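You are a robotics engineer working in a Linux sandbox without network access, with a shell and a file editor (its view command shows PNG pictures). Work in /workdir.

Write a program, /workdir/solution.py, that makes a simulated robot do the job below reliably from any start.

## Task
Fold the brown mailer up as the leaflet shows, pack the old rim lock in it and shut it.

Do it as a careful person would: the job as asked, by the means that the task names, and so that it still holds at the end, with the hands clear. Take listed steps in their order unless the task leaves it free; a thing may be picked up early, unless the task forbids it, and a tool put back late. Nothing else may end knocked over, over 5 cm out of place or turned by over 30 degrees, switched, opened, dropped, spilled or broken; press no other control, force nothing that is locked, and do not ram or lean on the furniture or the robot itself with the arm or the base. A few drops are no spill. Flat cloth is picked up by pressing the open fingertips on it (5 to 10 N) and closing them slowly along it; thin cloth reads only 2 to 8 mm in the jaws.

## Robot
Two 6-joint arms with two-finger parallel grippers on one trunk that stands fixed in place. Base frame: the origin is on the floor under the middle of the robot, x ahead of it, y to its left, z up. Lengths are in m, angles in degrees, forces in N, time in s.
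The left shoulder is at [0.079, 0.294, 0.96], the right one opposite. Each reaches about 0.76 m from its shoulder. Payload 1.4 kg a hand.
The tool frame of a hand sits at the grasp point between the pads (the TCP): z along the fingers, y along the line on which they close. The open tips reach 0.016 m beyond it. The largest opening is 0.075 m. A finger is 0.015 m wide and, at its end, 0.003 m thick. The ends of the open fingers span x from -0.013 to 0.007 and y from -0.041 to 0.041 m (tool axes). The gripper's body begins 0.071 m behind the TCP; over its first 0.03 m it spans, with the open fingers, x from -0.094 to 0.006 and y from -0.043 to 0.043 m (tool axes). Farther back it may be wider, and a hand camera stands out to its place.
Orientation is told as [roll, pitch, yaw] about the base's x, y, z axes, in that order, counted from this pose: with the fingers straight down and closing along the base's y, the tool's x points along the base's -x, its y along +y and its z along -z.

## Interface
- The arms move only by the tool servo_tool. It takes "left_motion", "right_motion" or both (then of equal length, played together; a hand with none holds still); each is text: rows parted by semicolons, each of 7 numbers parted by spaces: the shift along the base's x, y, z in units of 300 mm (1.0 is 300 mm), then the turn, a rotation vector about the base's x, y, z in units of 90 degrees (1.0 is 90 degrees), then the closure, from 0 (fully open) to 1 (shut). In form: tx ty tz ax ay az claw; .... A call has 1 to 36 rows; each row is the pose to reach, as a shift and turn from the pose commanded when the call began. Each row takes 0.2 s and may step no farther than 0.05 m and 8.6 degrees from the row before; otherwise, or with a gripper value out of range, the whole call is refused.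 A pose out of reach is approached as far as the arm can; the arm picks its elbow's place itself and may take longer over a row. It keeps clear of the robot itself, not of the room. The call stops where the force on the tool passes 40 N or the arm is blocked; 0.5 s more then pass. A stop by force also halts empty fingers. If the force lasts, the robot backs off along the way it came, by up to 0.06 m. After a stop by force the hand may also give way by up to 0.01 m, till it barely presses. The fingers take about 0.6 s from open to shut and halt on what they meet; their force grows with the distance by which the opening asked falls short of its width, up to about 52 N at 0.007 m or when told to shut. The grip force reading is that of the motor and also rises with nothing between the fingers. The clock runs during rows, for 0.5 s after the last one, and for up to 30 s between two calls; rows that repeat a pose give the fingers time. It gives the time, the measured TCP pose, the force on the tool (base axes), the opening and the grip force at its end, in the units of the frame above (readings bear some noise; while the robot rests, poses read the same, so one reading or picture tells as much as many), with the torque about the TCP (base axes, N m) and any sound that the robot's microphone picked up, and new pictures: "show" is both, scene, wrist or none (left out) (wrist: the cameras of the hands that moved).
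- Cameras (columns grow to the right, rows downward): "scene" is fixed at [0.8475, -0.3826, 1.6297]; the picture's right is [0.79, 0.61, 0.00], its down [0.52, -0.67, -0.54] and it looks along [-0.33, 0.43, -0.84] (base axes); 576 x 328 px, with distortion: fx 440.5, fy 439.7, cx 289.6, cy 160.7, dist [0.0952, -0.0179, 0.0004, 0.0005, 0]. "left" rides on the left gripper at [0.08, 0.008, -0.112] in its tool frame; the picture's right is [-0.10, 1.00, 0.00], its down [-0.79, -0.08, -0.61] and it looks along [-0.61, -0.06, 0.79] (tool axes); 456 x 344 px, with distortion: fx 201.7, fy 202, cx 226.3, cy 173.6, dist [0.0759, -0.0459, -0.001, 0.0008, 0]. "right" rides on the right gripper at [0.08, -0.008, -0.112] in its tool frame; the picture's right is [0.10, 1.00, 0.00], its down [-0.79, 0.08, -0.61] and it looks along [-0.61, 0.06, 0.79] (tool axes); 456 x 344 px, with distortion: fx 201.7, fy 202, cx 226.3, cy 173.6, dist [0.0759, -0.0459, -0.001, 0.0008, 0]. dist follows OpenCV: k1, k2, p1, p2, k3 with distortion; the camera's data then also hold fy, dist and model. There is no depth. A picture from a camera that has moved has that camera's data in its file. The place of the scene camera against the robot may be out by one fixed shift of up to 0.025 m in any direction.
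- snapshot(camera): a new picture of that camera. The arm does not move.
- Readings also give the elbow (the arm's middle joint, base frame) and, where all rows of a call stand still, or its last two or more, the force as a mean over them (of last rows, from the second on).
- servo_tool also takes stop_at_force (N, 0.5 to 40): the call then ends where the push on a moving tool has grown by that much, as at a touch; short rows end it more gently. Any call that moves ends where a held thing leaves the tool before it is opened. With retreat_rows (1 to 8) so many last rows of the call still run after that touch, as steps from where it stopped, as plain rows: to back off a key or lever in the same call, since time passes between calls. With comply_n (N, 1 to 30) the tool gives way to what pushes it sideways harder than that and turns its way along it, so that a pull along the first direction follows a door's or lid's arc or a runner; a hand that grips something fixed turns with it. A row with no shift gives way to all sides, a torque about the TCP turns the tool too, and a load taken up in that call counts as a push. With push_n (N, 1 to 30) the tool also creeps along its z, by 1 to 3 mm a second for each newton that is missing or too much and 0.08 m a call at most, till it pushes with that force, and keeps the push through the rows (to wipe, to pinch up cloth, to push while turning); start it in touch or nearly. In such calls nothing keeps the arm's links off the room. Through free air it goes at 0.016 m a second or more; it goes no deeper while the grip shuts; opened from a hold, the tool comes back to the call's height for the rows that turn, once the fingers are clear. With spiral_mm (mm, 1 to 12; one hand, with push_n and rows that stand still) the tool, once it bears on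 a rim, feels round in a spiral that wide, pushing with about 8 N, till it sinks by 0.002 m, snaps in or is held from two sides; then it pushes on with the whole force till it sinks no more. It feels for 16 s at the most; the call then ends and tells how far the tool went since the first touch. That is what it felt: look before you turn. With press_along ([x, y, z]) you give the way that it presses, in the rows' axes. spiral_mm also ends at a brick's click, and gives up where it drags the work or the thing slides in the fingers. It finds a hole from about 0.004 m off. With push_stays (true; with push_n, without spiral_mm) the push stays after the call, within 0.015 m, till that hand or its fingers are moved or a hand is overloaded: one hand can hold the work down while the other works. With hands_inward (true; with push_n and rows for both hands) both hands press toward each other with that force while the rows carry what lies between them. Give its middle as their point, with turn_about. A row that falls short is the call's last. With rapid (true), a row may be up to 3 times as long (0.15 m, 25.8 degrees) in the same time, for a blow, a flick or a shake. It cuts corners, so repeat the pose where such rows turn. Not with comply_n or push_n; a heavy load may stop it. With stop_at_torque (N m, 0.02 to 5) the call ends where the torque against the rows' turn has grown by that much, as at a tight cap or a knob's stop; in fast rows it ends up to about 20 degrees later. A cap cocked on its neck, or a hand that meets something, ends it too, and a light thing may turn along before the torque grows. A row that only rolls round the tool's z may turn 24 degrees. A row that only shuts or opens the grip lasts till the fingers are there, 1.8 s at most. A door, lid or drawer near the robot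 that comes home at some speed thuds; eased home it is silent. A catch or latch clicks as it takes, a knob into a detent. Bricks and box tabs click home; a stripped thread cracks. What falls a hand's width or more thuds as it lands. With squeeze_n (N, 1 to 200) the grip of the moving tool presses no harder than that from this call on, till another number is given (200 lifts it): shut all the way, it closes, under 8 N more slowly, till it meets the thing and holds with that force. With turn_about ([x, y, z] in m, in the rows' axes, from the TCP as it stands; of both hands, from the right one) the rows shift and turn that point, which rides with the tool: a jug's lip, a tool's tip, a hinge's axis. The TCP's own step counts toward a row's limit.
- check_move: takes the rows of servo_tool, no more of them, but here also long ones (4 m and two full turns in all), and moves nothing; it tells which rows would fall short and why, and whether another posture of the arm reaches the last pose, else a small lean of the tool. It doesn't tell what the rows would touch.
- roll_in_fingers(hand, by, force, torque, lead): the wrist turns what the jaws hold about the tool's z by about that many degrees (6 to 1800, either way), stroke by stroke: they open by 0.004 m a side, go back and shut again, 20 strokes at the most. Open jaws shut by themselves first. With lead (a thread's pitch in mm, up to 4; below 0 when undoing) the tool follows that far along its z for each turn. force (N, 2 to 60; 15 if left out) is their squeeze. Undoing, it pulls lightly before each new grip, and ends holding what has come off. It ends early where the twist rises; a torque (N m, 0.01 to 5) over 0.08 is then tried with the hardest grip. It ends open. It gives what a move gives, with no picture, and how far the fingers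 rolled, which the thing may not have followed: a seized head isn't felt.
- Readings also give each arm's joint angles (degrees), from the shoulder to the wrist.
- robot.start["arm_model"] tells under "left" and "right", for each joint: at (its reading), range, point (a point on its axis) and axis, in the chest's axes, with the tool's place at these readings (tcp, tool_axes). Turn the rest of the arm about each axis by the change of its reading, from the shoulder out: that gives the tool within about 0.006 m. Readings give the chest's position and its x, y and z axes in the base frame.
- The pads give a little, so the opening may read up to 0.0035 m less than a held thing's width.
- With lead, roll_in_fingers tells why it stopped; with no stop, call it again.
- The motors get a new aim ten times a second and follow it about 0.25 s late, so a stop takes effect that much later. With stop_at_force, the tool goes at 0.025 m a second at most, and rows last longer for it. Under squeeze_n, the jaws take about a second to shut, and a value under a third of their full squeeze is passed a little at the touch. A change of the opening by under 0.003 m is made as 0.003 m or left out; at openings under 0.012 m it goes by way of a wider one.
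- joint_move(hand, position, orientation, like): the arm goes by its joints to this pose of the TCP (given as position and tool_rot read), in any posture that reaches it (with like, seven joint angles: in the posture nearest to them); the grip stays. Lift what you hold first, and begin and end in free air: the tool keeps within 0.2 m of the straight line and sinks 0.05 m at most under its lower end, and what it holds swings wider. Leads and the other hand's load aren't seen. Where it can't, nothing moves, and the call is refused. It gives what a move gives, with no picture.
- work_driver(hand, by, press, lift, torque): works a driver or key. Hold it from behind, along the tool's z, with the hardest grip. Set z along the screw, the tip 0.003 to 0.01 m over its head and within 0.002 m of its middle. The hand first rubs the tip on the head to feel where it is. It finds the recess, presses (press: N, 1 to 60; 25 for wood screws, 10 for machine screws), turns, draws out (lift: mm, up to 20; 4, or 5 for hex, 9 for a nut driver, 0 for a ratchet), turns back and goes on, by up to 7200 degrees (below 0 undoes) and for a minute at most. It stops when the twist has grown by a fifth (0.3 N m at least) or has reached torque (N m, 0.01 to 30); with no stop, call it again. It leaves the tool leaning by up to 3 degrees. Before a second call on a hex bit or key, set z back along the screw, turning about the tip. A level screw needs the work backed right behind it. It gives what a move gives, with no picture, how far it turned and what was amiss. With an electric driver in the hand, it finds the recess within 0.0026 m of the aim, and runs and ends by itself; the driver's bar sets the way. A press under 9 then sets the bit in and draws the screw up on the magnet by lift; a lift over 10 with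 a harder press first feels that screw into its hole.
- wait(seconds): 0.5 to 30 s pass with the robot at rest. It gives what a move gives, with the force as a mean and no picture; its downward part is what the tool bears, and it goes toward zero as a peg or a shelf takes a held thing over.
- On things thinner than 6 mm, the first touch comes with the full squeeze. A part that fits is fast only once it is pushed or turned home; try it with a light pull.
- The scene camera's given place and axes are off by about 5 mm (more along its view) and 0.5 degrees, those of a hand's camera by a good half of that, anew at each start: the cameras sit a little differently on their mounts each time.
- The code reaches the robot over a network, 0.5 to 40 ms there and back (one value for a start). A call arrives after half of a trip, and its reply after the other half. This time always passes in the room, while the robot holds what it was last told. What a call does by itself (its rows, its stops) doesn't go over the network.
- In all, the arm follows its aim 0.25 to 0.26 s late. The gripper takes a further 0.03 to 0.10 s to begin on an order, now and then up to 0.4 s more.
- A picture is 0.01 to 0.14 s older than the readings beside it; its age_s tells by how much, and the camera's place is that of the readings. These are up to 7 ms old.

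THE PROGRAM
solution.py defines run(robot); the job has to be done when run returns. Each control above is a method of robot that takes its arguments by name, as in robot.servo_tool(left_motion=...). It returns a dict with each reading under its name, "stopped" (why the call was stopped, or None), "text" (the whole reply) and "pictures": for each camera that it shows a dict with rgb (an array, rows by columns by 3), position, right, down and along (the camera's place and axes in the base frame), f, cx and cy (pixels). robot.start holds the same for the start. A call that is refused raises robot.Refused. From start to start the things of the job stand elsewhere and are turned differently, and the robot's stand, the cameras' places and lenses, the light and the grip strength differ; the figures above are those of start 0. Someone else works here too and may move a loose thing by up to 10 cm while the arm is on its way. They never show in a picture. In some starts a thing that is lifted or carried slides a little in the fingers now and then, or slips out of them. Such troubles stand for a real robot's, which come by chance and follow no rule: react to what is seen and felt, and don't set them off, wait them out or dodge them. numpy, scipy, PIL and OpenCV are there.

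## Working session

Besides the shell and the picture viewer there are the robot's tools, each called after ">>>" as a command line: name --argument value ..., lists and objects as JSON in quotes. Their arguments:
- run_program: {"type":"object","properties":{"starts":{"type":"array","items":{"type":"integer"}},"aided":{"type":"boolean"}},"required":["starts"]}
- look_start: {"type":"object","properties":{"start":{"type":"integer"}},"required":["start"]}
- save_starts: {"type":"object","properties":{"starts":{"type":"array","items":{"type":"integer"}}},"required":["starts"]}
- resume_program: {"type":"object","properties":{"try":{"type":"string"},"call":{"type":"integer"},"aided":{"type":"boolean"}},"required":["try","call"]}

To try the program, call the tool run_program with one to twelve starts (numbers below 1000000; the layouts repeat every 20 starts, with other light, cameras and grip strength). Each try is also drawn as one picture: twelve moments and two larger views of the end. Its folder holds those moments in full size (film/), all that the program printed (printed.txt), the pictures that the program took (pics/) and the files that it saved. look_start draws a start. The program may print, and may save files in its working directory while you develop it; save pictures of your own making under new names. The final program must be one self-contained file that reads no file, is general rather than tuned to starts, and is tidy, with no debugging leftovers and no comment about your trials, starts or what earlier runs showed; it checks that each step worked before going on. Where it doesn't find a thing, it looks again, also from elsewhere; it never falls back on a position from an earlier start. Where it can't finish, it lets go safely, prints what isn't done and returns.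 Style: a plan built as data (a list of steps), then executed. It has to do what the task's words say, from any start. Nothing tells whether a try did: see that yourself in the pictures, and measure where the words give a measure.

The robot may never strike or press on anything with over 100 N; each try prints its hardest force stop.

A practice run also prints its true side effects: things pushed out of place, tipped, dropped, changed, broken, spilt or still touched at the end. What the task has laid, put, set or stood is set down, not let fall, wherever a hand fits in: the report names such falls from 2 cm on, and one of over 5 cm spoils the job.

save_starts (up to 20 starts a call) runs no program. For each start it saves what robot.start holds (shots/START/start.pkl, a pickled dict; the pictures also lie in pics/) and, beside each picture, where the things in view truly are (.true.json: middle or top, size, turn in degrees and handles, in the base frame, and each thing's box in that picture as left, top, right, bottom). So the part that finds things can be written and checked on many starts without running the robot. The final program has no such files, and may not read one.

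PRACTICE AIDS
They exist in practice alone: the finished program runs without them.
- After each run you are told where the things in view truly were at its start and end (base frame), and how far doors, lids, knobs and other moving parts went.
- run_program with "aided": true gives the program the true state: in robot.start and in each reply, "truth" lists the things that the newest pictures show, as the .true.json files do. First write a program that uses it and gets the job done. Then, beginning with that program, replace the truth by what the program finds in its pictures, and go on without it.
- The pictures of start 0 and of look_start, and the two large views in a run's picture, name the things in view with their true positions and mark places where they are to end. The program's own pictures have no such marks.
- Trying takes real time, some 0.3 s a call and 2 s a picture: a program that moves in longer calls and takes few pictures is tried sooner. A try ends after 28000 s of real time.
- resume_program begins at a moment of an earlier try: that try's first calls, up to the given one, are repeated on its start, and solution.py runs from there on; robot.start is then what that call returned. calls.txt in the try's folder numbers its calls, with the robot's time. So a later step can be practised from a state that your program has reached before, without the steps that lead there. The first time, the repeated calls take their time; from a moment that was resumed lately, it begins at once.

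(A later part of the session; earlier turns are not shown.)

```bash
cd /workdir; cat src/moves.py src/rig.py
```

```text
# ---------------------------------------------------------------- the hands' moves, in the mailer's frame

FLIPS = (1, -1)
SET = 6.0
SWEEPS = [(180, 45, 1, 15), (160, 45, 1, 0), (200, 45, 1, 30), (180, 45, -1, 30), (135, 45, 1, -15)]
SWEPT = (0, 35, 65, 95, 115, 132)


def lifted(way, by=70):
    return way.slack().by(0, 0, by)


def lift_edge(u, hinge, radius, angles, axes, moment=190, depth=10, insist=0):
    """The flat of the fingers carries the free edge of a panel up, as it turns about a crease along u."""
    return [Way((u, hinge - radius * c + depth, radius * s - 5 - 1.3 * depth), axes, np.array([0, s, c]) * moment / radius,
                insist=insist) for c, s in zip(*cs(angles))]


def push_round(u, hinge, radius, angles, axes, moment=190, height=1.5, insist=0):
    """The fingertips push a panel round a crease along u."""
    return [Way((u, hinge - radius * c - 4 * s, height + radius * s - 4 * c), axes, np.array([0, s, c]) * moment / radius,
                insist=insist) for c, s in zip(*cs(angles))]


def eased(ways):
    """Back along these waypoints, just clear of the card as it springs after the fingers."""
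    return [way.slack().by(*unit(way.push) * -8) for way in ways[::-1]]


def pin(way, force, cost, **keeps):
    return Option([lifted(way, 90), lifted(way, 12), way, way.but(push=(0, 0, -force))], cost, **keeps)


def press(places, v, force, toward, leans, sways=(10, 30, -15)):
    """Ways to pin the card to the table with the fingertips, their flat lying along the creases."""
    return [pin(Way((u, v, 3), blade(toward, lean, flip, sway)), force, abs(sway - 10) / 20 + k, base=0)
            for u in places for k, lean in enumerate(leans) for flip in FLIPS for sway in sways]


def fingertip(u, v, z=3):
    """Ways to press on a level panel with the shut fingers."""
    return [pin(Way((u, v, z), hand(camera, sway, camera + 180)), 8, abs(sway - 15) / 10)
            for camera in range(0, 360, 45) for sway in (10, 25, 38, -15)]


def slides():
    """One hand only shifts the flat blank; it takes two, far apart, to turn it. It lags behind the fingers."""
    left, right, lid, middle = fingertip(-120, 0), fingertip(120, 0), fingertip(0, 160), fingertip(0, 0)
    pairs = (left, right), (lid, right), (left, lid), (lid, middle), (middle, lid)
    return ([Grasp({arm: options}, 2, False, (0.78, 0.78, 1)) for arm in SIDE for options in (middle, lid)]
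            + [Grasp(dict(zip(SIDE, pair)), 2 + k, True, (0.75, 0.75, 0.62)) for k, pair in enumerate(pairs)])


def pinch(places, force=0, lowest=15, v=FRONT - 5):
    """Ways to take the front wall between the fingers and to hold it upright, pressing down with a force."""
    options = []
    for u, flip, (sway, z) in itertools.product(places, FLIPS, ((10, 15), (30, 15), (-10, 15), (-20, 28), (42, 28))):
        z = max(z, lowest)
        breadth = (48 - z) * np.tan(np.radians([-max(sway, 0), 45 - sway])) + (-7, 5)
        if np.abs(u + flip * breadth).max() < 74:
            way = Way((u, v, z), blade(90, 0, flip, sway))
            wide, cost = way.but(gap=OPEN), abs(sway - 15) / 10 + (z - lowest) / 3
            options.append(Option([wide.by(0, 0, 90 - z), wide, way, way.but(push=(0, 0, -force))], cost, front=90))
    return options


def tows(lowest, v):
    return [Grasp({arm: [option]}, option.cost) for arm in SIDE for option in pinch((25, -25, 45, -45), 0, lowest, v)]


def front_grips(side, force=6):
    """Pinches that leave one side of the mailer free."""
    return pinch((-25 * side, -44 * side, -58 * side), force)


def tipped(way, side, angle=13):
    return way.slack().about((-END * side, 0, 0), (0, -angle * side, 0))


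def tipping_grips(side):
    options = front_grips(side, 10)
    for option in options:
        option.keys.append(tipped(option.ways[-1], side))
    return options


def from_below(places):
    """The ways in under the front wall, where it overhangs the table's edge."""
    for u, lean, flip, sway in itertools.product(places, (45, 32), FLIPS, (10, 25, -10, -25, 32)):
        axes, cost = blade(90, lean, flip, sway), abs(sway - 10) / 20 + (45 - lean) / 2
        above = Way((u, -111, 50), blade(90, 20, flip, sway))
        yield u, [above, above.by(0, 0, -68), Way((u, -90, -20), axes)], axes, cost


def break_back_crease(places):
    options = []
    for u, ways, axes, cost in from_below(places):
        up = lift_edge(u, BACK, 146.5, (10, 20, 31), axes) + lift_edge(u, BACK, 146.5, [44], axes, insist=3)
        options.append(Option(ways + up + eased(up[:3]) + [ways[0].by(0, 0, -35), ways[0]], cost))
    return options


def raise_front_wall(places):
    options = []
    for u, ways, axes, cost in from_below(places):
        over = push_round(u, FRONT, 37, (55, 75, 95, 115), axes, insist=7)
        ways += lift_edge(u, FRONT, 47.5, (10, 25), axes) + lift_edge(u, FRONT, 47.5, [42], axes, insist=5)
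        ways += over[:-1] + [over[-1].but(stay=3)] + eased(over[:-1])
        options.append(Option(ways + [Way((u, -95, 35), axes), Way((u, -100, 70), axes)], cost))
    return options


def back_wall(places):
    """The fingers first swing the lid up by its edge, then come in low behind it and push the wall far past square."""
    options = []
    for u, lean, flip, sway in itertools.product(places, (45, 30), FLIPS, (10, 30, -15)):
        axes = blade(90, lean, flip, sway)
        low, up = Way((u, -260, 13), axes), push_round(u, FRONT, 165, (78, 95, 112), axes)
        over = push_round(u, FRONT, 44, (65, 90, 112, 132, 150, 169), axes, insist=18)
        ways = [low.by(0, -5, 97), low, *lift_edge(u, FRONT, 185, (14, 30, 47, 62), axes), *up, *eased(up[:2])]
        ways += [low.by(0, 70, 110), low.by(0, 45, 0), low.by(0, 160, 3), *over[:-1], over[-1].but(stay=2 * SET)]
        ways += [*eased(over[2:5]), Way((u, -70, 60), axes), Way((u, -115, 110), axes), Way((u, -135, 210), axes)]
        options.append(Option(ways, (45 - lean) / 10 + abs(sway - 10) / 20).mirror(y=-1))
    return options


def sweep(axes, start, angles, force=1.5, insist=0, reach=32):
    """The shut fingers sweep a flap round an upright crease at the front right, far past square, so that it stays in."""
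    ways = [Way(start, axes).by(50, 0, 60), Way(start, axes)]
    for angle, c, s in zip(angles, *cs(angles)):
        way = Way((85 + min(32 * c, reach), FRONT + 32 * s, 16), axes, np.array([-s, c, 0]) * force, insist=insist)
        ways.append(way.slack() if angle < 0 else way)
    return ways[:-1] + [ways[-1].but(insist=4, stay=SET), ways[-2].slack().by(25, -5, 45), ways[-2].slack().by(80, 0, 85)]


def front_ear(side):
    shapes = SWEEPS + [(180, 30, 1, 15), (160, 30, 1, 0), (135, 30, 1, -15), (200, 30, 1, 22)]
    return [Option(sweep(blade(*shape), (112, -90, 16), (-45, *SWEPT)), k / 4).mirror(side) for k, shape in enumerate(shapes)]


def back_sweeps(reach=32):
    """Sweeps that are held to their arc, so that the fingers do not slide along the flap into its crease."""
    return [sweep(blade(*shape), (100, -108, 16), (-72, -40, *SWEPT), 2.3, 3.5, reach)
            for shape in SWEEPS + [(200, 45, -1, 15)]]


def back_ear(side):
    """The sweep bends the back wall outward, where its ears would prop the side walls, so it is pushed upright again."""
    options = []
    for k, ways in enumerate(back_sweeps()):
        behind, round_back = ways[1].but(at=(80, FRONT - 30, 16)), [way.slack() for way in ways[-4:2:-1]]
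        against = behind.but(at=(78, FRONT - 5, 16), push=(0, 2.5, 0))
        options.append(Option(ways[:-2] + round_back + [behind, *[against] * 3, behind, ways[0]], k / 4).mirror(side, -1))
    return options


def side_wall(side):
    """The fingers raise a side flap, roll its inner wall over, and squeeze the two walls together."""
    options = []
    for lean, sway in itertools.product((45, 30), (30, 20, 40)):
        def axes(now):
            return blade(90, now, 1, sway)
        ways = [Way((-15, -235, 80), axes(lean)), Way((-15, -215, 7), axes(lean)), Way((-15, -163, 7), axes(lean))]
        ways += lift_edge(0, -END, 102, (35, 50, 65), axes(lean), 110, 18)
        ways += push_round(0, -END, 86, (80, 92), axes(30), 110)
        for way, gap in zip(push_round(0, -END, 38, (120, 150, 180), axes(20), 110, 49.7), (0, 30, 52)):
            ways.append(way.but(gap=gap, finger=1))
        last = ways[-1]
        ways += [last.but(at=(0, -54, 36), axes=axes(10), push=(0, -2, -3)),
                 last.but(at=(0, -60, 20), axes=axes(0), push=(0, -2.5, -2))]
        ways.append(Way((0, -85, 24), axes(0)))
        options.append(Option([way.on((0, 0, 90)) for way in ways], (45 - lean) / 10 + abs(sway - 30) / 10).mirror(side))
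        options[-1].keys.append(lifted(options[-1].ways[-1], 60))
    return options


def lock_grasp(flip, sway, floor=(0, 0, 0), gap=OPEN):
    """Down onto the lock from above, the fingers closing across its width."""
    way = Way(floor, blade(90, 0, flip, sway), gap=gap).by(0, 0, 4)
    return Option([way.by(0, 0, 75), way.by(0, 0, 30), way], abs(sway - 15) / 10)


def loaded(way):
    return way.but(gap=0, push=(0, 0, LOCK_WEIGHT))


def lid_pinch(places, force=6):
    """Ways to take the lid between the fingers from above and to hold it upright."""
    options = []
    for u, flip, sway in itertools.product(places, FLIPS, (10, 30, -10)):
        way = Way((u, BACK, 126), blade(90, 0, flip, sway))
        wide = way.by(0, 22, 0).but(gap=OPEN)
        options.append(Option([wide.by(0, 26, 85), wide, way, way.but(push=(0, 0, -force))], abs(sway - 15) / 10, lid=0))
    return options


def wing(side):
    """Like the sweep of a back ear, higher up and nearer to the crease."""
    return [Option([way.by(-8, 0, 90) for way in ways], k / 4).mirror(side, -1) for k, ways in enumerate(back_sweeps(26))]


def on_lid(lid, tuck, along, out):
    """The point `along` the tuck flap from its crease (below 0: along the lid) and `out` from its middle plane."""
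    (c, s), (fc, fs) = cs(lid), cs(lid + tuck * (along > 0))
    return np.array([0, BACK - 95.5 * s - along * fs + out * fc, 49.5 + 95.5 * c + along * fc + out * fs])


def corner(sway):
    """How far a fingertip's corner reaches beyond its middle."""
    return 7.5 * abs(cs(sway)[1])


def kink_tuck():
    """The fingers take the tuck flap and turn it forward. Pressed down and leaning back, the lid keeps the tray from tipping."""
    options = []
    for flip, sway in itertools.product(FLIPS, (10, 25, -10, 40)):
        def at(lid, tuck, force=0):
            return Way(on_lid(lid, tuck, 18 + corner(sway), 0), blade(90, lid + tuck, flip, sway), (0, 0, -force))
        wide, last = at(0, 0).but(gap=OPEN), at(-16, 66).but(gap=36)
        options.append(Option([wide.by(0, 0, 50), wide, at(0, 0), at(-14, 5, 3), at(-28, 22, 6), at(-37, 52, 7), at(-35, 86, 8),
                               at(-33, 114, 8).but(insist=1, stay=3), at(-27, 92, 5), at(-16, 66), last,
                               last.by(*last.axes[:, 2] * -50)], abs(sway - 15) / 10))
    return options


def shut_lid():
    """One finger brings the lid forward and the other folds the tuck flap. Astride both, they lead it in behind the front wall."""
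    options = []
    for flip, sway in itertools.product(FLIPS, (10, 25, -10, 40)):
        def astride(lid, tuck, lean, inward=0.0, onward=0.0):
            point, (c, s), (fc, fs) = on_lid(lid, tuck, 33, 1.5), cs(lean), cs(tuck)
            push = inward * unit([0, BACK, 49.5] - point) + onward * unit(on_lid(lid + 1, tuck, 33, 1.5) - point)
            gap = (1.5 + 33 * fs - 1.5 * fc) / cs(lid - lean)[0]
            return Way(point - corner(sway) * np.array([0, s, -c]), blade(90, lean, flip, sway), push, gap, -flip, 4 * (tuck > 110))

        def behind(lid, lean, gap, force, depth=28):
            c, s = cs(lid)
            return Way(on_lid(lid, 0, -depth, 1.5), blade(90, lean, flip, sway), (0, -force * c, -force * s), gap, flip)
        over, last = astride(6, 61, -30, 0, 1.3).but(gap=39), behind(90, 0, 55, 0)
        first = over.slack().by(0, 68, 0)
        ways = [first.by(0, 0, 50), first.but(insist=1), over.by(0, 30, 0), over, astride(7, 78, -27, 2, 1.5).but(gap=39),
                astride(8, 92, -24, 3, 1.6).but(gap=39), astride(10, 106, -20, 3.6, 1.7).but(gap=39),
                astride(14, 116, -16, 3.4, 1.9), astride(26, 116, -4, 2.4, 2.6),
                astride(38, 116, 8, 1.5, 3.4), astride(50, 116, 20, 0.9, 3.9), astride(60, 116, 30, 0.5, 3.9),
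                astride(70, 116, 40, 0.3, 3.1), behind(72, 5, 48, 3), behind(82, 0, 55, 4), behind(90, 0, 55, 6),
                last.by(0, 0, 25), last.by(0, 0, 80)]
        options.append(Option(ways, abs(sway - 15) / 10))
        options[-1].keys += ways[-6:-2]
    return options


SHORT = r'(left|right) hand out of reach.*?\(row (\d+):.*?short by ([\d.]+) m'


class Trouble(Exception):
    """Something did not go as planned."""


class Arms:
    """Moves the hands along waypoints, making up for the joints' offsets, friction and softness."""

    def __init__(self, robot):
        self.robot, self.last, self.clicks, self.adrift, self.shortfall = robot, robot.start, 0, set(), 0.0
        self.offset = {arm: np.zeros(6) for arm in SIDE}
        self.heading = {arm: np.zeros(6) for arm in SIDE}
        self.command = {arm: self.reading(arm) for arm in SIDE}
        self.aim = {arm: self.where(arm, Way((0, 0, 0), DOWN, gap=OPEN)) for arm in SIDE}

    def reading(self, arm):
        axes = Rotation.from_euler('xyz', self.last[arm + '_tool_rot'], degrees=True).as_matrix() @ DOWN
        return np.array(self.last[arm + '_position'], float), axes

    def pose(self, arm):
        return forward(arm, inverse(arm, *self.reading(arm))[0] + self.offset[arm])[:2]

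    def where(self, arm, like=None):
        like = like or self.aim[arm]
        return like.slack().holding(*self.pose(arm))

    def width(self, arm):
        return 1000 * self.last[arm + '_width']

    def go(self, paths, step=30.0, swing=7.0, dwell=0, lead=LEAD, laden=False, **options):
        """Both hands run through their waypoints together, at most `step` mm and `swing` degrees a row."""
        paths = {arm: [self.aim[arm]] + ([ways] if isinstance(ways, Way) else list(ways))
                 for arm, ways in paths.items()}
        rows = {arm: [] for arm in paths}
        for legs in zip(*map(itertools.pairwise, paths.values())):
            count = max(math.ceil(max(1000 * np.linalg.norm(b.tcp - a.tcp) / step,
                                      np.linalg.norm(turn_of(b.axes @ a.axes.T)) / swing, 0.2)
                                  + np.linalg.norm(b.push - a.push) / 4 - 0.1) for a, b in legs)
            for arm, (a, b) in zip(paths, legs):
                rows[arm] += [a.toward(b, (i + 1) / count) for i in range(count)]
        orders = self.split({arm: self.orders(arm, ways + ways[-1:] * dwell, lead) for arm, ways in rows.items()})
        self.aim.update({arm: ways[-1] for arm, ways in rows.items()})
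        self.shortfall = 0.0
        while any(orders.values()):
            done = self.send({arm: some[:36] for arm, some in orders.items()}, laden, options)
            orders = self.split({arm: some[done:] for arm, some in orders.items()})

    def track(self, paths, within=3.0, **options):
        """Like `go`, but the first hand insists and stays where its waypoints say. Tells its last miss in mm."""
        arm, first, extra, miss = next(iter(paths)), 0, np.zeros(3), np.zeros(3)
        for k, way in enumerate(paths[arm]):
            if way.insist or k + 1 == len(paths[arm]):
                some = {each: ways[first:k + 1] for each, ways in paths.items()}
                extra, first = extra * 0.6 * (first == k and way.insist > 0), k + 1
                some[arm][-1] = way.but(push=way.push + extra)
                self.go(some, **options)
                for _ in range(max(4, round(0.6 * way.insist)) if way.insist else 0):
                    miss = way.at - self.where(arm).at
                    if np.linalg.norm(miss) > within:
                        extra = extra + 0.7 * np.linalg.solve(give(arm, way) + np.eye(3), miss)
                        extra *= min(1, way.insist / np.linalg.norm(extra))
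                        lead = min(options.get('lead', LEAD), LEAD + 0.005 - np.linalg.norm(miss) / 1000)
                        self.go({arm: way.but(push=way.push + extra)}, **{**options, 'lead': max(lead, 0.06)})
                if way.stay:
                    self.go({arm: self.aim[arm]}, dwell=round(5 * way.stay))
                    miss = way.at - self.where(arm).at
        return np.linalg.norm(miss)

    def grip(self, arm, gap, force=200):
        """Moves only the fingers, till they come to rest. Tells their opening."""
        self.aim[arm] = self.aim[arm].but(gap=gap)
        for _ in range(4):
            before = self.width(arm)
            self.send({arm: [(*self.command[arm], 1 - gap / OPEN)]}, False, {'squeeze_n': force})
            if abs(self.width(arm) - before) < 0.7 or abs(self.width(arm) - gap) < 3.5:
                break
        return self.width(arm)

    def relax(self, arm):
        """Takes the place where the hand is as its aim."""
        self.aim[arm] = self.where(arm)
        if arm in self.adrift:
            self.command[arm] = self.reading(arm)
            self.settle(arm)

    def settle(self, arm):
        """Tells the arm its pose outright, if a call was cut short or the hand is not where it should be."""
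        if arm in self.adrift or math.dist(self.where(arm).at, self.aim[arm].at) > 15:
            tcp, axes = self.command[arm]
            rot = Rotation.from_matrix(axes @ DOWN).as_euler('xyz', degrees=True)
            like = np.insert(inverse(arm, tcp, axes)[0], 2, 0)
            with contextlib.suppress(self.robot.Refused):
                self.last = self.robot.joint_move(hand=arm, position=list(tcp), orientation=list(rot), like=list(like))
                self.adrift.discard(arm)

    def orders(self, arm, ways, lead):
        """The poses to command, at most `lead` beyond the hand: it counts as blocked if it trails them by much more."""
        before, orders = self.aim[arm].joints(arm), []
        for way in ways:
            q = way.joints(arm)
            self.heading[arm] = np.clip(self.heading[arm] + (q - before) / 0.2, -1, 1)
            before = q
            bend = deflection(arm, q, way.point, way.push)
            bend *= lead / max(math.dist(forward(arm, q + bend)[0], way.tcp), lead)
            q = q - self.offset[arm] + STICTION * self.heading[arm] + bend
            orders.append((*forward(arm, q)[:2], float(np.clip(1 - way.gap / OPEN, 0, 1))))
        return orders

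    def split(self, orders):
        """Divides the rows that step farther than a row may."""
        done = {arm: [(*self.command[arm], None)] for arm in orders}
        for row in zip(*orders.values()):
            legs = [(done[arm][-1], order) for arm, order in zip(orders, row)]
            count = 1 + int(max(max(np.linalg.norm(b[0] - a[0]) / 0.049, np.linalg.norm(turn_of(b[1] @ a[1].T)) / 8.4)
                                for a, b in legs))
            for arm, (a, b) in zip(orders, legs):
                done[arm] += [(a[0] + (b[0] - a[0]) * t, turn(turn_of(b[1] @ a[1].T) * t) @ a[1], b[2])
                              for t in np.arange(1, count + 1) / count]
        return {arm: some[1:] for arm, some in done.items()}

    def send(self, orders, laden, options):
        """Plays the rows, and tells how many of them are done with."""
        motions = {}
        for arm, some in orders.items():
            tcp, axes = self.command[arm]
            rows = [(*(p - tcp) / 0.3, *turn_of(m @ axes.T) / 90, claw) for p, m, claw in some]
            motions[arm + '_motion'] = ';'.join(' '.join('%.6f' % x for x in row) for row in rows)
        self.last = self.robot.servo_tool(**motions, **options)
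        stop, text = self.last['stopped'], self.last['text']
        self.clicks += 'heard: click' in text
        short = {arm: (int(row), float(by)) for arm, row, by in re.findall(SHORT, text)}
        done = min([row for row, _ in short.values()] + [36])
        for arm, some in orders.items():
            tcp, axes, _ = some[:done][-1]
            if arm in short:
                tcp = tcp + short[arm][1] * unit(self.reading(arm)[0] - tcp)
            self.command[arm] = tcp, axes
        self.command.update({arm: self.reading(arm) for arm in SIDE if stop})
        self.adrift |= set(SIDE if stop else short)
        self.shortfall += sum(by for _, by in short.values())
        if self.shortfall > 0.025:
            raise Trouble('a pose was out of reach')
        if stop and (laden or 'left the tool' not in stop):
            raise Trouble(stop)
        return max(int(re.search(r'row (\d+)', stop)[1]) - 1, 1) if stop else done
```

```bash
cd /workdir; sed -n 1,330p src/job.py
```

```text
# ---------------------------------------------------------------- the job

FRICTION, SHUT = 0.4, 72
POLE = Block((0, 0, 0), 0.07, 0.07, 1.0)
HOME = {arm: Way((270, 380 * side, 260), DOWN, gap=OPEN) for arm, side in SIDE.items()}
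FINELY, CLOSE, NEARBY, ANYWHERE = 0.0025, (0.015, 0.015, 12), (0.12, 0.12, 85), ((0.5, 0.05, 0), (0.33, 0.55, 85))


def moved(before, now, degrees):
    return math.dist(before[:2], now[:2]) > 0.03 or abs(wrap(before[2] - now[2])) > degrees


class Step:
    """A line of the plan. Steps of one stage may come in any order.

    One hand does one of the `work` options while the other does one of the `hold` options. `leaves` gives the
    angles at which creases should then rest; the step is done once the first of them is seen to reach `least`."""

    def __init__(self, stage, name, play=None, shape=None, work=(), hold=(), least=0, leaves=None):
        self.stage, self.name, self.play, self.shape, self.work, self.hold = stage, name, play, shape, work, hold
        self.least, self.leaves = least, leaves or {}

    def is_done(self, job):
        return job.mailer[next(iter(self.leaves))] >= self.least and not job.repeat.get(self)

    def rank(self, job, poses):
        return job.planner().rank(self.work, self.hold, poses)


class Survey(Step):
    """The step that finds everything."""

    def is_done(self, job):
        return job.surveyed


class Clear(Step):
    """The step that makes room to work."""

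    def is_done(self, job):
        return not job.crowded


class Fetch(Step):
    """The step that drags the lock to where a hand can take it."""

    def is_done(self, job):
        return job.packed or job.lock_reach(job.lock.pose[None])[0] >= ENOUGH

    def rank(self, job, poses):
        return job.planner(lock=False).rank_drag(self.work, job.lock.pose, job.lock_goal(), poses, job.mailer.own_cloud())


class Pack(Step):
    """The step that takes the lock with one of the `hold` options and sets it down with one of the `work` options."""

    def is_done(self, job):
        return job.packed

    def rank(self, job, poses):
        return job.planner(lock=False).rank_transfer(self.hold, job.lock.pose, self.work, poses, job.mailer.own_cloud())


class Kink(Step):
    """The step that folds the tuck flap where the lid can then be shut with one of the `hold` options, and leaves the lid open."""

    def is_done(self, job):
        return job.mailer['lid'] >= SHUT or job.mailer['lid'] <= 13 and super().is_done(job)

    def rank(self, job, poses):
        best = job.planner().rank(self.work, (), poses)
        best[:, :2] = np.minimum(best[:, :2], job.planner().rank(self.hold, (), poses)[:, :2])
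        return best


class Press(Step):
    """The step that makes sure by touch that the lid is down."""

    def is_done(self, job):
        return job.home


class Job:
    def __init__(self, robot):
        self.robot, self.arms = robot, Arms(robot)
        self.eyes = Eyes(self.arms)
        self.mailer, self.lock, self.leaflet = Thing(blank()), Thing(LOCK, side=90, top=90), Thing(LEAFLET, face=63)
        self.surveyed, self.crowded, self.packed, self.home = False, None, False, False
        self.edge, self.frame, self.sprung, self.repeat, self.busy = np.array([1.0, 0, 0]), {}, {}, {}, set()

    def planner(self, lock=True):
        blocks = [POLE, Block(self.leaflet.pose, *LEAFLET_SIZE), Block(self.lock.pose, *LOCK_SIZE)]
        return Planner(self.edge, blocks if lock and not self.packed else blocks[:2])

    # looking

    def survey(self):
        """Finds everything, then looks at the flat blank from several sides to learn how the arms are out of true."""
        views = [self.eyes.view(camera) for camera in CAMERAS]
        self.find_mailer(views)
        self.map_table(views)
        earlier = {arm: [self.arms.aim[arm].joints(arm)] for arm in SIDE}
        for _ in range(4):
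            for arm in SIDE:
                self.perch(arm, unlike=earlier[arm])
                earlier[arm].append(self.arms.aim[arm].joints(arm))
            views += self.look(learn=True)
        for view in views:
            view.stand = view.corrected(self.eyes.errors[CAMERAS.index(view.camera)])
        self.map_table(views[3:])
        self.surveyed = True

    def find_mailer(self, views):
        """Tries the pose that each picture suggests, and keeps the one at which most of the outline shows."""
        def outline(pose):
            self.mailer.pose = pose
            return self.eyes.fit(views, self.mailer, self.doubt(30), rough=views)
        poses = [search(some, 'brown', self.mailer, (0.42, 0.1, 0), (0.26, 0.42, 175), 0.025)[0]
                 for some in [views, *zip(views)]]
        if outline(max(poses, key=outline)) < 130:
            raise Trouble('the mailer is not in sight')

    def map_table(self, views):
        self.edge = table_edge(views, self.mailer)
        along = np.degrees(np.arctan2(self.edge[1], self.edge[0])) - 90
        self.leaflet.pose = search(views, 'white', self.leaflet, (*self.mailer.pose[:2] + 0.35 * self.edge[:2], along),
                                   (0.35, 0.35, 45), 0.025, lambda poses: self.planner().inside(poses) > 300,
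                                   self.mailer.shown())[0]
        self.spot_lock(views, *ANYWHERE)

    def screens(self):
        """The faces that may hide the lock."""
        return self.leaflet.shown() + self.mailer.shown()[1:]

    def spot_lock(self, views, centre, spans):
        """Looks for the lock's dark iron, then for its sharp edges. In doubt it lies as it lay."""
        def on_table(poses):
            return (np.abs(self.planner().inside(poses) - 300) < 290) & (poses[:, 0] > 0.2)
        lock, before, screens = self.lock, self.lock.pose, self.screens()
        rough, score = search(views, 'iron', lock, centre, spans, 0.012, on_table, screens)
        lock.pose, sharpness = search(views, 'bright', lock, (*rough[:2], centre[2]), (0.045, 0.045, 85), FINELY, None, screens)
        if math.dist(before[:2], rough[:2]) < 0.06:
            pose, usual = search(views, 'bright', lock, before, CLOSE, FINELY, None, screens)
            lock.pose = pose if usual > sharpness - 0.05 else lock.pose
        if score > 0.18 and max(cover(views, 'iron', lock, screens), default=0) > 0.3:
            return True
        lock.pose = before
        return False

    def find_lock(self):
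        """Looks for the lock where it was, then all over the table and from other places."""
        for spot in (None, self.lock.pose[:2], self.mailer.pose[:2], (0.55, -0.15), (0.55, 0.15), (0.45, 0.4)):
            cameras = CAMERAS
            if spot is not None:
                cameras = 'scene', 'left' if spot[1] > 0 else 'right'
                self.perch(cameras[1], np.array([*spot, TABLE]))
            views = [self.eyes.view(camera) for camera in cameras]
            if self.spot_lock(views, self.lock.pose, NEARBY) or self.spot_lock(views, *ANYWHERE):
                return
        raise Trouble('the lock is not in sight')

    def doubt(self, shift=10):
        """How far each part of the mailer's state may be off. Creases that are set flat or square count as sure."""
        return np.r_[shift, shift, shift / 2.5, np.where(np.abs((self.mailer.state[3:] + 45) % 90 - 45) < 0.01, 0.001, 5)]

    def middle(self):
        return self.mailer.cloud().mean(0)

    def look(self, watch=(), cameras=CAMERAS, learn=False, spans=(0.12, 0.12, 45)):
        """Brings the mailer's pose, and the angles of the creases to watch, up to date."""
        views, mailer = [self.eyes.view(camera) for camera in cameras], self.mailer
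        maps = [(view, view.evidence(self.edge, self.leaflet, self.middle())) for view in views]
        usual, tries = mailer.state.copy(), []
        for pose in (mailer.pose, search(views, 'brown', mailer, mailer.pose, spans, 0.02)[0]):
            mailer.state = usual.copy()
            mailer.pose = pose
            self.eyes.fit(views, mailer, self.doubt(), rough=views if learn else ())
            for name in [*watch] * 2:
                scan(maps, mailer, [name], range(0, 30, 3) if name == 'base' else range(-60, 125, 6))
                if name == 'base' and mailer['back'] < 45:
                    scan(maps, mailer, ['base', 'back'], range(9, 30, 3))
            tries.append((agreement(maps, mailer) - 1500 * len(tries), mailer.state, [view.play for view in views]))
        _, mailer.state, plays = max(tries, key=lambda entry: entry[0])
        for view, play in zip(views, plays):
            view.play = play
        self.eyes.fit(views, mailer, self.doubt(), rough=views if learn else (), learn=learn)
        if np.median(cover(views, 'brown', mailer) or [1]) < 0.65:
            mailer.state = usual
            raise Trouble('the mailer is not where it was')
        return views

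    # moving

    def route(self, arm, end, laden=False):
        """Waypoints through free air to this one, round whatever is in the way, and the least room along them."""
        other, card = self.arms.aim[OTHER[arm]], self.mailer.cloud()
        if laden:
            card = (card + lattice((-35, 35), (-35, 35), (0, 0), count=2)[::2, None]).reshape(-1, 3)
        planner = self.planner(lock=not laden)
        path, least = planner.route(arm, self.arms.aim[arm].joints(arm), end.joints(arm), (other.tcp, other.axes), card)
        return [end.holding(*forward(arm, q)[:2]) for q in path[2:-1:2]] + [end], least

    def travel(self, arm, end, laden=False, first=True):
        """Takes a hand to a waypoint. If the way is tight, the other hand goes home first, unless it holds on."""
        ways, least = self.route(arm, end, laden)
        if least < 5 and first and OTHER[arm] not in self.busy:
            with contextlib.suppress(Trouble):
                self.travel(OTHER[arm], HOME[OTHER[arm]], first=False)
            ways, least = self.route(arm, end, laden)
        if least < -8:
            raise Trouble(f'no free way for the {arm} hand')
        self.arms.go({arm: ways}, step=45, swing=8, laden=laden)
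        self.arms.settle(arm)

    def perch(self, arm, target=None, avoid=(), unlike=()):
        """Takes a hand out of the way, to where its camera sees the mailer or another target."""
        others, target = stack([self.arms.aim[OTHER[arm]], *avoid]), self.middle() if target is None else target
        scene = np.array(self.robot.start['pictures']['scene']['position'])
        q, score = self.planner().perches(arm, target, others, self.mailer.cloud(), scene)
        if len(unlike):
            score += np.linalg.norm((q[:, None] - unlike) * (1, 1, 1, 1, 1.5, 0.7), axis=-1).min(1) / 2
        else:
            score -= np.abs(q - self.arms.aim[arm].joints(arm)).max(1) / 6
        self.travel(arm, HOME[arm].holding(*forward(arm, q[score.argmax()])[:2]) if len(q) else HOME[arm])

    def make_way(self, arm, ways):
        """Sends the other hand elsewhere if this one would come near it."""
        other = self.arms.aim[OTHER[arm]]
        if not self.busy and arms_apart(*(stack(ways), (other.tcp, other.axes))[::SIDE[arm]]).min() < 55:
            self.perch(OTHER[arm], avoid=ways[::max(len(ways) // 5, 1)] + ways[-1:])

    def approach(self, arm, way):
        """Goes to a waypoint near the mailer, and takes the mailer's pose from there as this hand's frame."""
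        before = self.mailer.pose
        self.travel(arm, way.on(before))
        self.look()
        self.frame[arm] = self.mailer.pose
        if moved(before, self.mailer.pose, 12):
            raise Trouble('the mailer has moved')

    def do(self, paths, **options):
        """Runs through waypoints given in each hand's frame. Tells the miss at the last one that insists."""
        return self.arms.track({arm: [way.on(self.frame[arm]) for way in ([ways] if isinstance(ways, Way) else ways)]
                                for arm, ways in paths.items()}, **options)

    def take(self, arm, option, then=()):
        """Presses on the mailer or pinches a wall of it."""
        above, near, at, firm = option.ways
        self.make_way(arm, [way.on(self.mailer.pose) for way in option.ways] + list(then))
        self.approach(arm, above)
        self.do({arm: near}, step=20)
        if near.gap > at.gap:
            self.do({arm: at.but(gap=near.gap)}, step=10)
            if not 0.8 < self.arms.grip(arm, 0, 40) < 7:
                raise Trouble('the fingers missed the card')
        self.do({arm: [at, firm]}, step=8)
        self.busy.add(arm)
        self.sprung = {name: self.mailer[name] for name in option.keeps}
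        self.mailer.bend(option.keeps)

    def release(self, options):
        """Lets go of what these options hold, and takes the hands away."""
        self.arms.go({arm: self.arms.where(arm) for arm in options})
        for arm, option in options.items():
            if option.ways[1].gap:
                self.arms.grip(arm, option.ways[1].gap)
        self.do({arm: option.ways[1::-1] for arm, option in options.items()})
        self.mailer.bend(self.sprung)
        self.sprung, self.busy = {}, set()
        for arm in options:
            self.perch(arm)

    def drag(self, ways, route, load=0.0):
        """Takes each hand's waypoint along a route of poses, pushing on against the table's friction."""
        paths = {}
        for arm, way in ways.items():
            path, drag = [way.on(pose) for pose in (self.frame[arm], *route)], FRICTION * (load - way.push[2])
            pushes = [way.push + drag * unit(b.at - a.at) for a, b in zip(path, path[1:])]
            paths[arm] = [each.but(push=push) for each, push in zip(path, pushes + pushes[-1:])]
            self.frame[arm] = route[-1]
        self.arms.go(paths, step=15 if drag else 25, lead=0.07)
        for arm in paths if drag else ():
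            self.arms.track({arm: [paths[arm][-1].but(insist=3)]}, within=4, lead=0.08)

    def carry(self, options, route, end):
        """Slides the mailer along a route; empty and held by a wall, it is lifted a little."""
        ways = {arm: option.ways[-1] for arm, option in options.items()}
        for arm, option in options.items():
            self.take(arm, option, [ways[arm].on(pose) for pose in route] + [option.ways[0].on(route[-1])])
        self.drag({arm: way.by(0, 0, 0 if way.push.any() or self.packed else 4) for arm, way in ways.items()},
                  route, LOCK_WEIGHT * self.packed)
        self.mailer.pose = end
        self.release(options)
        self.look(['base'] if 8 < self.mailer['back'] < 45 else [])

    def let_go(self):
        """Sets down what is carried, opens the hands and draws them clear."""
        self.mailer.bend(self.sprung)
        self.sprung, self.busy = {}, set()
        for arm in SIDE:
            self.arms.relax(arm)
            way, width = self.arms.aim[arm], self.arms.width(arm)
            with contextlib.suppress(Trouble):
                if width - way.gap > 40:
                    way = way.but(at=(*way.at[:2], 6))
                    self.arms.go({arm: way}, step=10, stop_at_force=12)
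            with contextlib.suppress(Trouble):
                if way.at[2] < 200:
                    self.arms.go({arm: self.arms.where(arm)})
                    self.arms.grip(arm, min(width + 25 * (width > 0.8), OPEN))
                    back = self.arms.aim[arm].by(*way.axes[:, 2] * -30)
                    self.arms.go({arm: [back, back.by(0, 0, 60)]}, step=15)
        for arm in SIDE:
            with contextlib.suppress(Trouble):
                self.perch(arm, unlike=[self.arms.aim[arm].joints(arm)][self.surveyed:])

    # choosing where to work

    def lock_reach(self, poses):
        return np.max([self.planner(lock=False).margins(arm, LOCK_GRASPS, poses) for arm in SIDE], (0, 1))

    def lock_goal(self):
        """The nearest place where a hand can take the lock, if possible by a way that is clear of the mailer."""
        pose, (c, s) = self.lock.pose, cs(np.arange(0, 360, 15))
        shifts = np.concatenate([far * np.column_stack([c, s, 0 * c]) for far in np.arange(0.04, 0.3, 0.03)])
        spots = np.insert(np.linspace(pose, pose + shifts, 5)[1:, :, :2], 2, TABLE, -1)
        clear = np.clip(1000 * cKDTree(self.mailer.cloud()).query(spots)[0].min(0) - 75, -5, 0)
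        score = np.minimum(self.lock_reach(pose + shifts), 35) + np.minimum(self.planner().inside(spots).min(0) - 70, 0)
```

```bash
cd /workdir; sed -n 331,640p src/job.py
```

```text
        return pose + shifts[np.argmax(score + clear - 100 * np.linalg.norm(shifts, axis=1))]

    def station(self, steps):
        """Slides the mailer till a step of the first stage is within reach. Gives it, its arm and its options."""
        first = [step for step in steps if step.stage == steps[0].stage]
        for carries in range(10):
            rank, step = max(((step.rank(self, self.mailer.pose[None])[0], step) for step in first), key=lambda pair: pair[0][0])
            if rank[1] >= min(ENOUGH, 14 - 2 * carries):
                side, i, j = rank[2:].astype(int)
                return step, list(SIDE)[side], step.work[i], step.hold[j] if step.hold else None
            self.carry(*self.trip(steps))
        raise Trouble('no place to work within reach')

    def trip(self, steps):
        """The first leg of a trip to where the first of the steps, and many of the next, are within reach."""
        if not self.packed:
            self.spot_lock([self.eyes.view(camera) for camera in CAMERAS], self.lock.pose, NEARBY)
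        planner, step, flat = self.planner(), steps[0], self.mailer['front'] < 45
        grasps = SLIDES if flat else HIGH_TOWS if self.packed else TOWS
        poses, cost, first_leg = planner.trips(self.mailer.pose, step.shape, grasps, 90 if flat else 180)
        some = np.flatnonzero(np.isfinite(cost))
        ranks = step.rank(self, poses[some])
        score = 2 * ranks[:, 0] - cost[some] - 3 * planner.toll(poses[some], step.shape)
        going = reached = ranks[:, 1] > ENOUGH
        if not reached.any() and self.crowded is None and not self.packed:
            self.crowded = True
            raise Trouble('the lock may be in the way')
        if not (ranks[:, 1] > -5).any():
            raise Trouble('no place to work within reach')
        for before, later in zip(steps, steps[1:7]):
            going = reached if later.stage > before.stage else going
            within = going.copy()
            if going.any():
                within[going] = later.rank(self, poses[some[going]])[:, 1] > ENOUGH + 5
            score, reached = score + 12 * within, reached & within
        index, goal = some[score.argmax()], poses[some[score.argmax()]]
        if ranks[score.argmax(), 1] < ENOUGH + 6:
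            near = goal + lattice(*[(-500 * size, 500 * size) for size in STEPS], count=5)
            goal = near[np.argmax(2 * step.rank(self, near)[:, 0] - 3 * planner.toll(near, step.shape))]
        return first_leg(index, goal)

    # the steps

    def stroke(self, arm, ways, hold):
        """Runs through the waypoints while the holding hand leans against their push, unless that would bend the front wall."""
        firm, share = hold.ways[-1], np.array([0.6, 0.6, 0]) * ('front' not in hold.keeps)
        return self.do({arm: ways, OTHER[arm]: [firm.but(push=firm.push - share * way.push) for way in ways]}, step=15)

    def fold(self, step, arm, work, hold):
        self.take(OTHER[arm], hold)
        self.approach(arm, work.ways[0])
        self.do({arm: work.ways[1]}, step=20)
        miss = self.stroke(arm, work.ways[2:], hold)
        if miss > 22:
            raise Trouble('the card did not give way')
        self.repeat[step] = miss > 7 and step not in self.repeat and any(way.stay for way in work.ways)
        self.finish(step, arm, hold)

    def finish(self, step, arm, hold=None, watch=True):
        """Takes the hands away, and sees how the creases have come to rest."""
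        self.mailer.bend({name: angle for name, angle in step.leaves.items() if name not in self.sprung})
        self.perch(arm)
        if hold:
            self.release({OTHER[arm]: hold})
        self.mailer.bend(step.leaves)
        self.look(step.leaves if watch else ())

    def roll(self, step, arm, work, hold):
        """Tips the mailer to get under a side flap, rolls the wall over, and presses it home."""
        other, firm, side = OTHER[arm], hold.ways[-1], np.sign(work.ways[0].at[0])
        self.take(other, hold)
        self.approach(arm, work.ways[0])
        if self.mailer[next(iter(step.leaves))] < 30:
            self.do({other: tipped(firm, side)})
            self.do({arm: work.ways[1:3]}, step=20)
            self.do({other: [tipped(firm, side, 2), firm]}, step=8)
            self.stroke(arm, work.ways[3:-1], hold)
        else:
            wide = work.ways[2].by(0, 0, 25).but(gap=62, finger=-work.ways[-2].finger)
            self.stroke(arm, [wide.by(30 * side, 0, 0), wide.by(-70 * side, 0, 0).but(push=(-3 * side, 0, 0), insist=4),
                              *work.ways[-4:-1]], hold)
        clicks, astride = self.arms.clicks, work.ways[-1].by(0, 0, 4)
        self.do({arm: astride})
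        for squeeze in (6, 9, 12):
            self.arms.grip(arm, 0)
            wall, low = self.arms.where(arm).at[:2], astride.by(0, 0, -18).but(push=(0, 0, -3 - 1.2 * squeeze))
            self.do({arm: astride.but(push=0.8 * low.push)}, dwell=3, squeeze_n=squeeze)
            self.do({arm: low}, step=3, dwell=3)
            self.do({arm: [low.slack().but(gap=14), astride.but(gap=18, insist=2)]}, dwell=2, squeeze_n=200)
            if self.arms.clicks > clicks:
                break
        top = astride.on(self.frame[arm]).but(at=(*wall - 3 * unit(wall - 1000 * self.frame[arm][:2]), 51))
        self.arms.track({arm: [top.but(gap=25, insist=2).by(0, 0, 18), top.by(0, 0, 15)]}, dwell=3)
        self.arms.go({arm: [top, top.but(push=(0, 0, -10))]}, step=5, dwell=3)
        self.arms.go({arm: [top, top.by(0, 0, 40)]})
        self.finish(step, arm, hold, watch=self.arms.clicks == clicks)

    def lift_lock(self, arm, grasp, then):
        self.reach_lock(arm, grasp.ways, then)
        self.do({arm: grasp.ways}, step=20)
        if abs(self.arms.grip(arm, 0) - 1000 * LOCK_SIZE[1]) > 6:
            raise Trouble('the fingers missed the lock')
        self.do({arm: loaded(grasp.ways[0])}, step=20, laden=True)

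    def lower_lock(self, arm, put, pose):
        self.frame[arm] = pose
        self.do({arm: loaded(put.ways[0]).but(insist=3)}, laden=True)
        self.do({arm: [*map(loaded, put.ways[1:]), put.ways[-1].but(gap=0)]}, step=10, laden=True)
        if self.arms.where(arm).at[2] > 22 or self.arms.width(arm) < 45:
            raise Trouble('the lock did not come down where it should')
        self.arms.grip(arm, put.ways[-1].gap)
        self.do({arm: put.ways[0]}, step=20)
        self.lock.pose = pose

    def set_aside(self):
        """Puts the lock down far from where it lies and from the mailer."""
        self.find_lock()
        poses = self.lock.pose + lattice((-240, 240), (-240, 240), (-60000, 60000), count=13)
        poses = poses[bare([self.eyes.view(camera) for camera in CAMERAS], poses)]
        arm, grasp, pose = self.planner(lock=False).aside(LOCK_GRASPS, self.lock.pose, poses, self.mailer.cloud())
        if arm:
            self.lift_lock(arm, grasp, [way.on(pose) for way in grasp.ways])
            self.travel(arm, loaded(grasp.ways[0]).on(pose), laden=True)
            self.lower_lock(arm, grasp, pose)
            self.find_lock()
            self.perch(arm)
        self.crowded = False

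    def pack(self, step, arm, put, grasp):
        """Lifts the lock by its sides and sets it down on the floor of the tray."""
        self.lift_lock(arm, grasp, [way.on(self.mailer.pose) for way in put.ways])
        self.travel(arm, loaded(put.ways[0]).on(self.mailer.pose), laden=True)
        self.look()
        self.lower_lock(arm, put, self.mailer.pose)
        self.check_lock()
        self.perch(arm)
        views = self.look()
        if self.packed:
            self.lock.pose = search(views, 'bright', self.lock, self.mailer.pose, (0.035, 0.008, 8), FINELY, None,
                                    self.screens())[0]
            if abs(self.lock_place()[0]) > 9:
                self.shift_lock(arm, put, -self.lock_place()[0])

    def shift_lock(self, arm, put, shift):
        """Moves the lock along the tray, out from under where a wing comes down."""
        here, there = ([way.by(sign * shift / 2, 0, 0) for way in put.ways] for sign in (-1, 1))
        self.approach(arm, here[0])
        self.do({arm: here}, step=15)
        if abs(self.arms.grip(arm, 0) - 1000 * LOCK_SIZE[1]) > 6:
            raise Trouble('the fingers missed the lock')
        self.do({arm: [loaded(way).by(0, 0, 10) for way in (here[-1], there[-1])]}, step=8)
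        self.do({arm: there[-1].but(gap=0)}, step=8)
        self.arms.grip(arm, there[-1].gap)
        self.do({arm: there[0]}, step=20)
        self.perch(arm)
        self.look()

    def lock_place(self):
        """Where the lock lies along and across the tray."""
        return (spin(2, -self.mailer.pose[2]) @ (self.lock.state[:3] - self.mailer.state[:3]))[:2]

    def in_tray(self):
        return (np.abs(self.lock_place()) < (45, 30)).all()

    def check_lock(self):
        """Sees whether the lock lies in the tray where it was set down, or else where it is."""
        views = [self.eyes.view(camera) for camera in CAMERAS]
        if not self.in_tray() or max(cover(views, 'iron', self.lock, self.screens()), default=0) < 0.4:
            self.find_lock()
        self.packed = self.in_tray()

    def reach_lock(self, arm, ways, then=()):
        """Goes to the first waypoint over the lock, and takes the lock's pose from there as this hand's frame."""
        before = self.lock.pose
        self.make_way(arm, [way.on(before) for way in ways] + list(then))
        self.travel(arm, lifted(ways[0], 30).on(before))
        views = [self.eyes.view(camera) for camera in CAMERAS]
        if not self.spot_lock(views, before, NEARBY) or moved(before, self.lock.pose, 25):
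            raise Trouble('the lock has moved')
        own = [views[CAMERAS.index(arm)]]
        self.frame[arm] = self.lock.pose = search(own, 'bright', self.lock, self.lock.pose, CLOSE, FINELY)[0]

    def fetch(self, step, arm, work, _):
        """Drags the lock a little nearer with a fingertip."""
        leg = LEG * unit(self.lock_goal() - self.lock.pose)
        self.reach_lock(arm, work.ways)
        self.do({arm: work.ways}, step=10)
        self.drag({arm: work.ways[-1]}, [self.lock.pose + leg], LOCK_WEIGHT)
        self.lock.pose = self.lock.pose + leg
        self.release({arm: work})

    def kink(self, step, arm, work, _):
        """Folds the tuck flap, taking it where it stands if an earlier try has left it bent."""
        lid, tuck = (self.mailer['lid'], self.mailer['tuck']) if self.mailer['lid'] + self.mailer['tuck'] > 15 else (0, 0)
        start = [way.about(on_lid(0, 0, 0, 0), (min(tuck, 70 - lid), 0, 0)).about((0, BACK, 49.5), (lid, 0, 0))
                 for way in work.ways[:2]]
        self.make_way(arm, [way.on(self.mailer.pose) for way in start + work.ways])
        self.approach(arm, start[0])
        self.do({arm: start[1]}, step=15)
        if not 0.8 < self.arms.grip(arm, 0) < 7:
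            raise Trouble('the fingers missed the tuck flap')
        self.do({arm: work.ways[3:-2]}, step=10)
        self.arms.grip(arm, work.ways[-2].gap)
        self.do({arm: work.ways[-1]}, step=15)
        self.finish(step, arm)

    def shut(self, step, arm, work, _):
        """Leads the lid home, and checks on the way that it follows."""
        self.make_way(arm, [way.on(self.mailer.pose) for way in work.ways])
        self.approach(arm, work.ways[0])
        for way in work.ways[1:-5]:
            if self.do({arm: way}, step=12) > 10:
                raise Trouble('the lid did not follow')
        for way in work.ways[-5:]:
            self.do({arm: way}, step=12, dwell=2)
        self.finish(step, arm)

    def press(self, step, arm, work, _):
        """Presses on the lid, and feels whether it lies level with the walls."""
        self.take(arm, work)
        self.home = self.arms.where(arm).at[2] < work.ways[-1].at[2] + 8
        self.release({arm: work})

    # the plan

    def pending(self, plan):
        return [step for step in plan if not step.is_done(self)]

    def work_off(self, plan):
        """Does the first step that is not done, again and again, till none is left or one keeps failing."""
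        tries = collections.Counter()
        while steps := self.pending(plan):
            tries[steps[0], len(steps)] += 1
            if tries[steps[0], len(steps)] > (9 if isinstance(steps[0], Fetch) else 5):
                return
            try:
                self.attempt(plan, steps, tries[steps[0], len(steps)] > 1)
            except Trouble as trouble:
                print(f'{steps[0].name}: {trouble}')
                self.let_go()

    def attempt(self, plan, steps, again):
        """Does one step, after a new look if it is a second try or the lock's turn."""
        if not steps[0].work:
            return steps[0].play(self)
        if again:
            self.look([name for step in steps if step.stage == steps[0].stage for name in step.leaves], spans=(0.2, 0.2, 80))
        if not steps[0].leaves:
            self.check_lock()
        if steps := self.pending(plan):
            step, arm, work, hold = self.station(steps)
            step.play(self, step, arm, work, hold)


SLIDES, TOWS, HIGH_TOWS = slides(), tows(15, FRONT - 5), tows(31, FRONT)
NUDGES = [pin(Way((0, 0, 20), hand(toward + camera, lean, toward)), 10, lean / 20) for toward in range(0, 360, 30)
          for camera, lean in ((180, 20), (90, 20), (270, 20), (180, 40), (90, 40), (270, 40), (90, 55), (270, 55))]
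SWAYS = list(itertools.product((15, 5, 25, 35, 45), FLIPS))
LOCK_GRASPS = [lock_grasp(flip, sway) for sway, flip in SWAYS]

PLAN = [
    Survey(0, 'find the mailer, the lock and the leaflet', Job.survey),
    Clear(0, 'set the lock aside if it is in the way', Job.set_aside),
    Step(1, 'break the back crease', Job.fold, WHOLE, break_back_crease((40, -40)), press((30, -30), 64, 8, 270, (20, 0, 40)),
         7, {'back': 15, 'base': 0}),
    Step(2, 'raise the front wall', Job.fold, WHOLE, raise_front_wall((40, -40)), press((30, -30), 16, 18, 270, (20, 0, 40)),
         45, {'front': 64, 'base': 8}),
    Step(3, 'raise the back wall', Job.fold, WHOLE, back_wall((30, -30)), press((30, -30), -18, 14, 90, (35,)),
         65, {'back': 89, 'base': 0, 'lid': -21, 'left back ear': -42, 'right back ear': -42}),
    *(Step(4, f'fold the {half} {end} ear in', Job.fold, WALLED, ear(side), front_grips(side),
           60, {f'{half} {end} ear': 90})
      for end, ear in (('back', back_ear), ('front', front_ear)) for half, side in HALVES.items()),
    *(Step(5, f'roll the {half} side wall over', Job.roll, WALLED, side_wall(side), tipping_grips(side),
           72, dict.fromkeys((f'{half} outer', f'{half} top', f'{half} inner', 'front', 'back'), 90))
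      for half, side in HALVES.items()),
    Fetch(6, 'bring the lock within reach', Job.fetch, TRAY, NUDGES),
    Pack(7, 'pack the lock', Job.pack, TRAY, [lock_grasp(flip, sway, (0, 3, 3), 64) for sway, flip in SWAYS], LOCK_GRASPS),
    *(Step(8, f'fold the {half} wing in', Job.fold, TRAY, wing(side), lid_pinch((-25 * side, -45 * side)),
           72, {f'{half} wing': 91, 'lid': -9})
      for half, side in HALVES.items()),
    Kink(9, 'fold the tuck flap', Job.kink, TRAY, kink_tuck(), shut_lid(), 54, {'tuck': 65, 'lid': -16}),
    Step(10, 'shut the lid', Job.shut, TRAY, shut_lid(), (), SHUT, {'lid': 91, 'tuck': 88}),
    Press(11, 'press the lid home', Job.press, TRAY, fingertip(0, -28, 51), leaves={'lid': 91}),
]


def run(robot):
    job = Job(robot)
    job.work_off(PLAN)
    undone = [step.name for step in job.pending(PLAN)]
    print('Not done: ' + ', '.join(undone) if undone else 'The lock is packed and the mailer is shut.')
```

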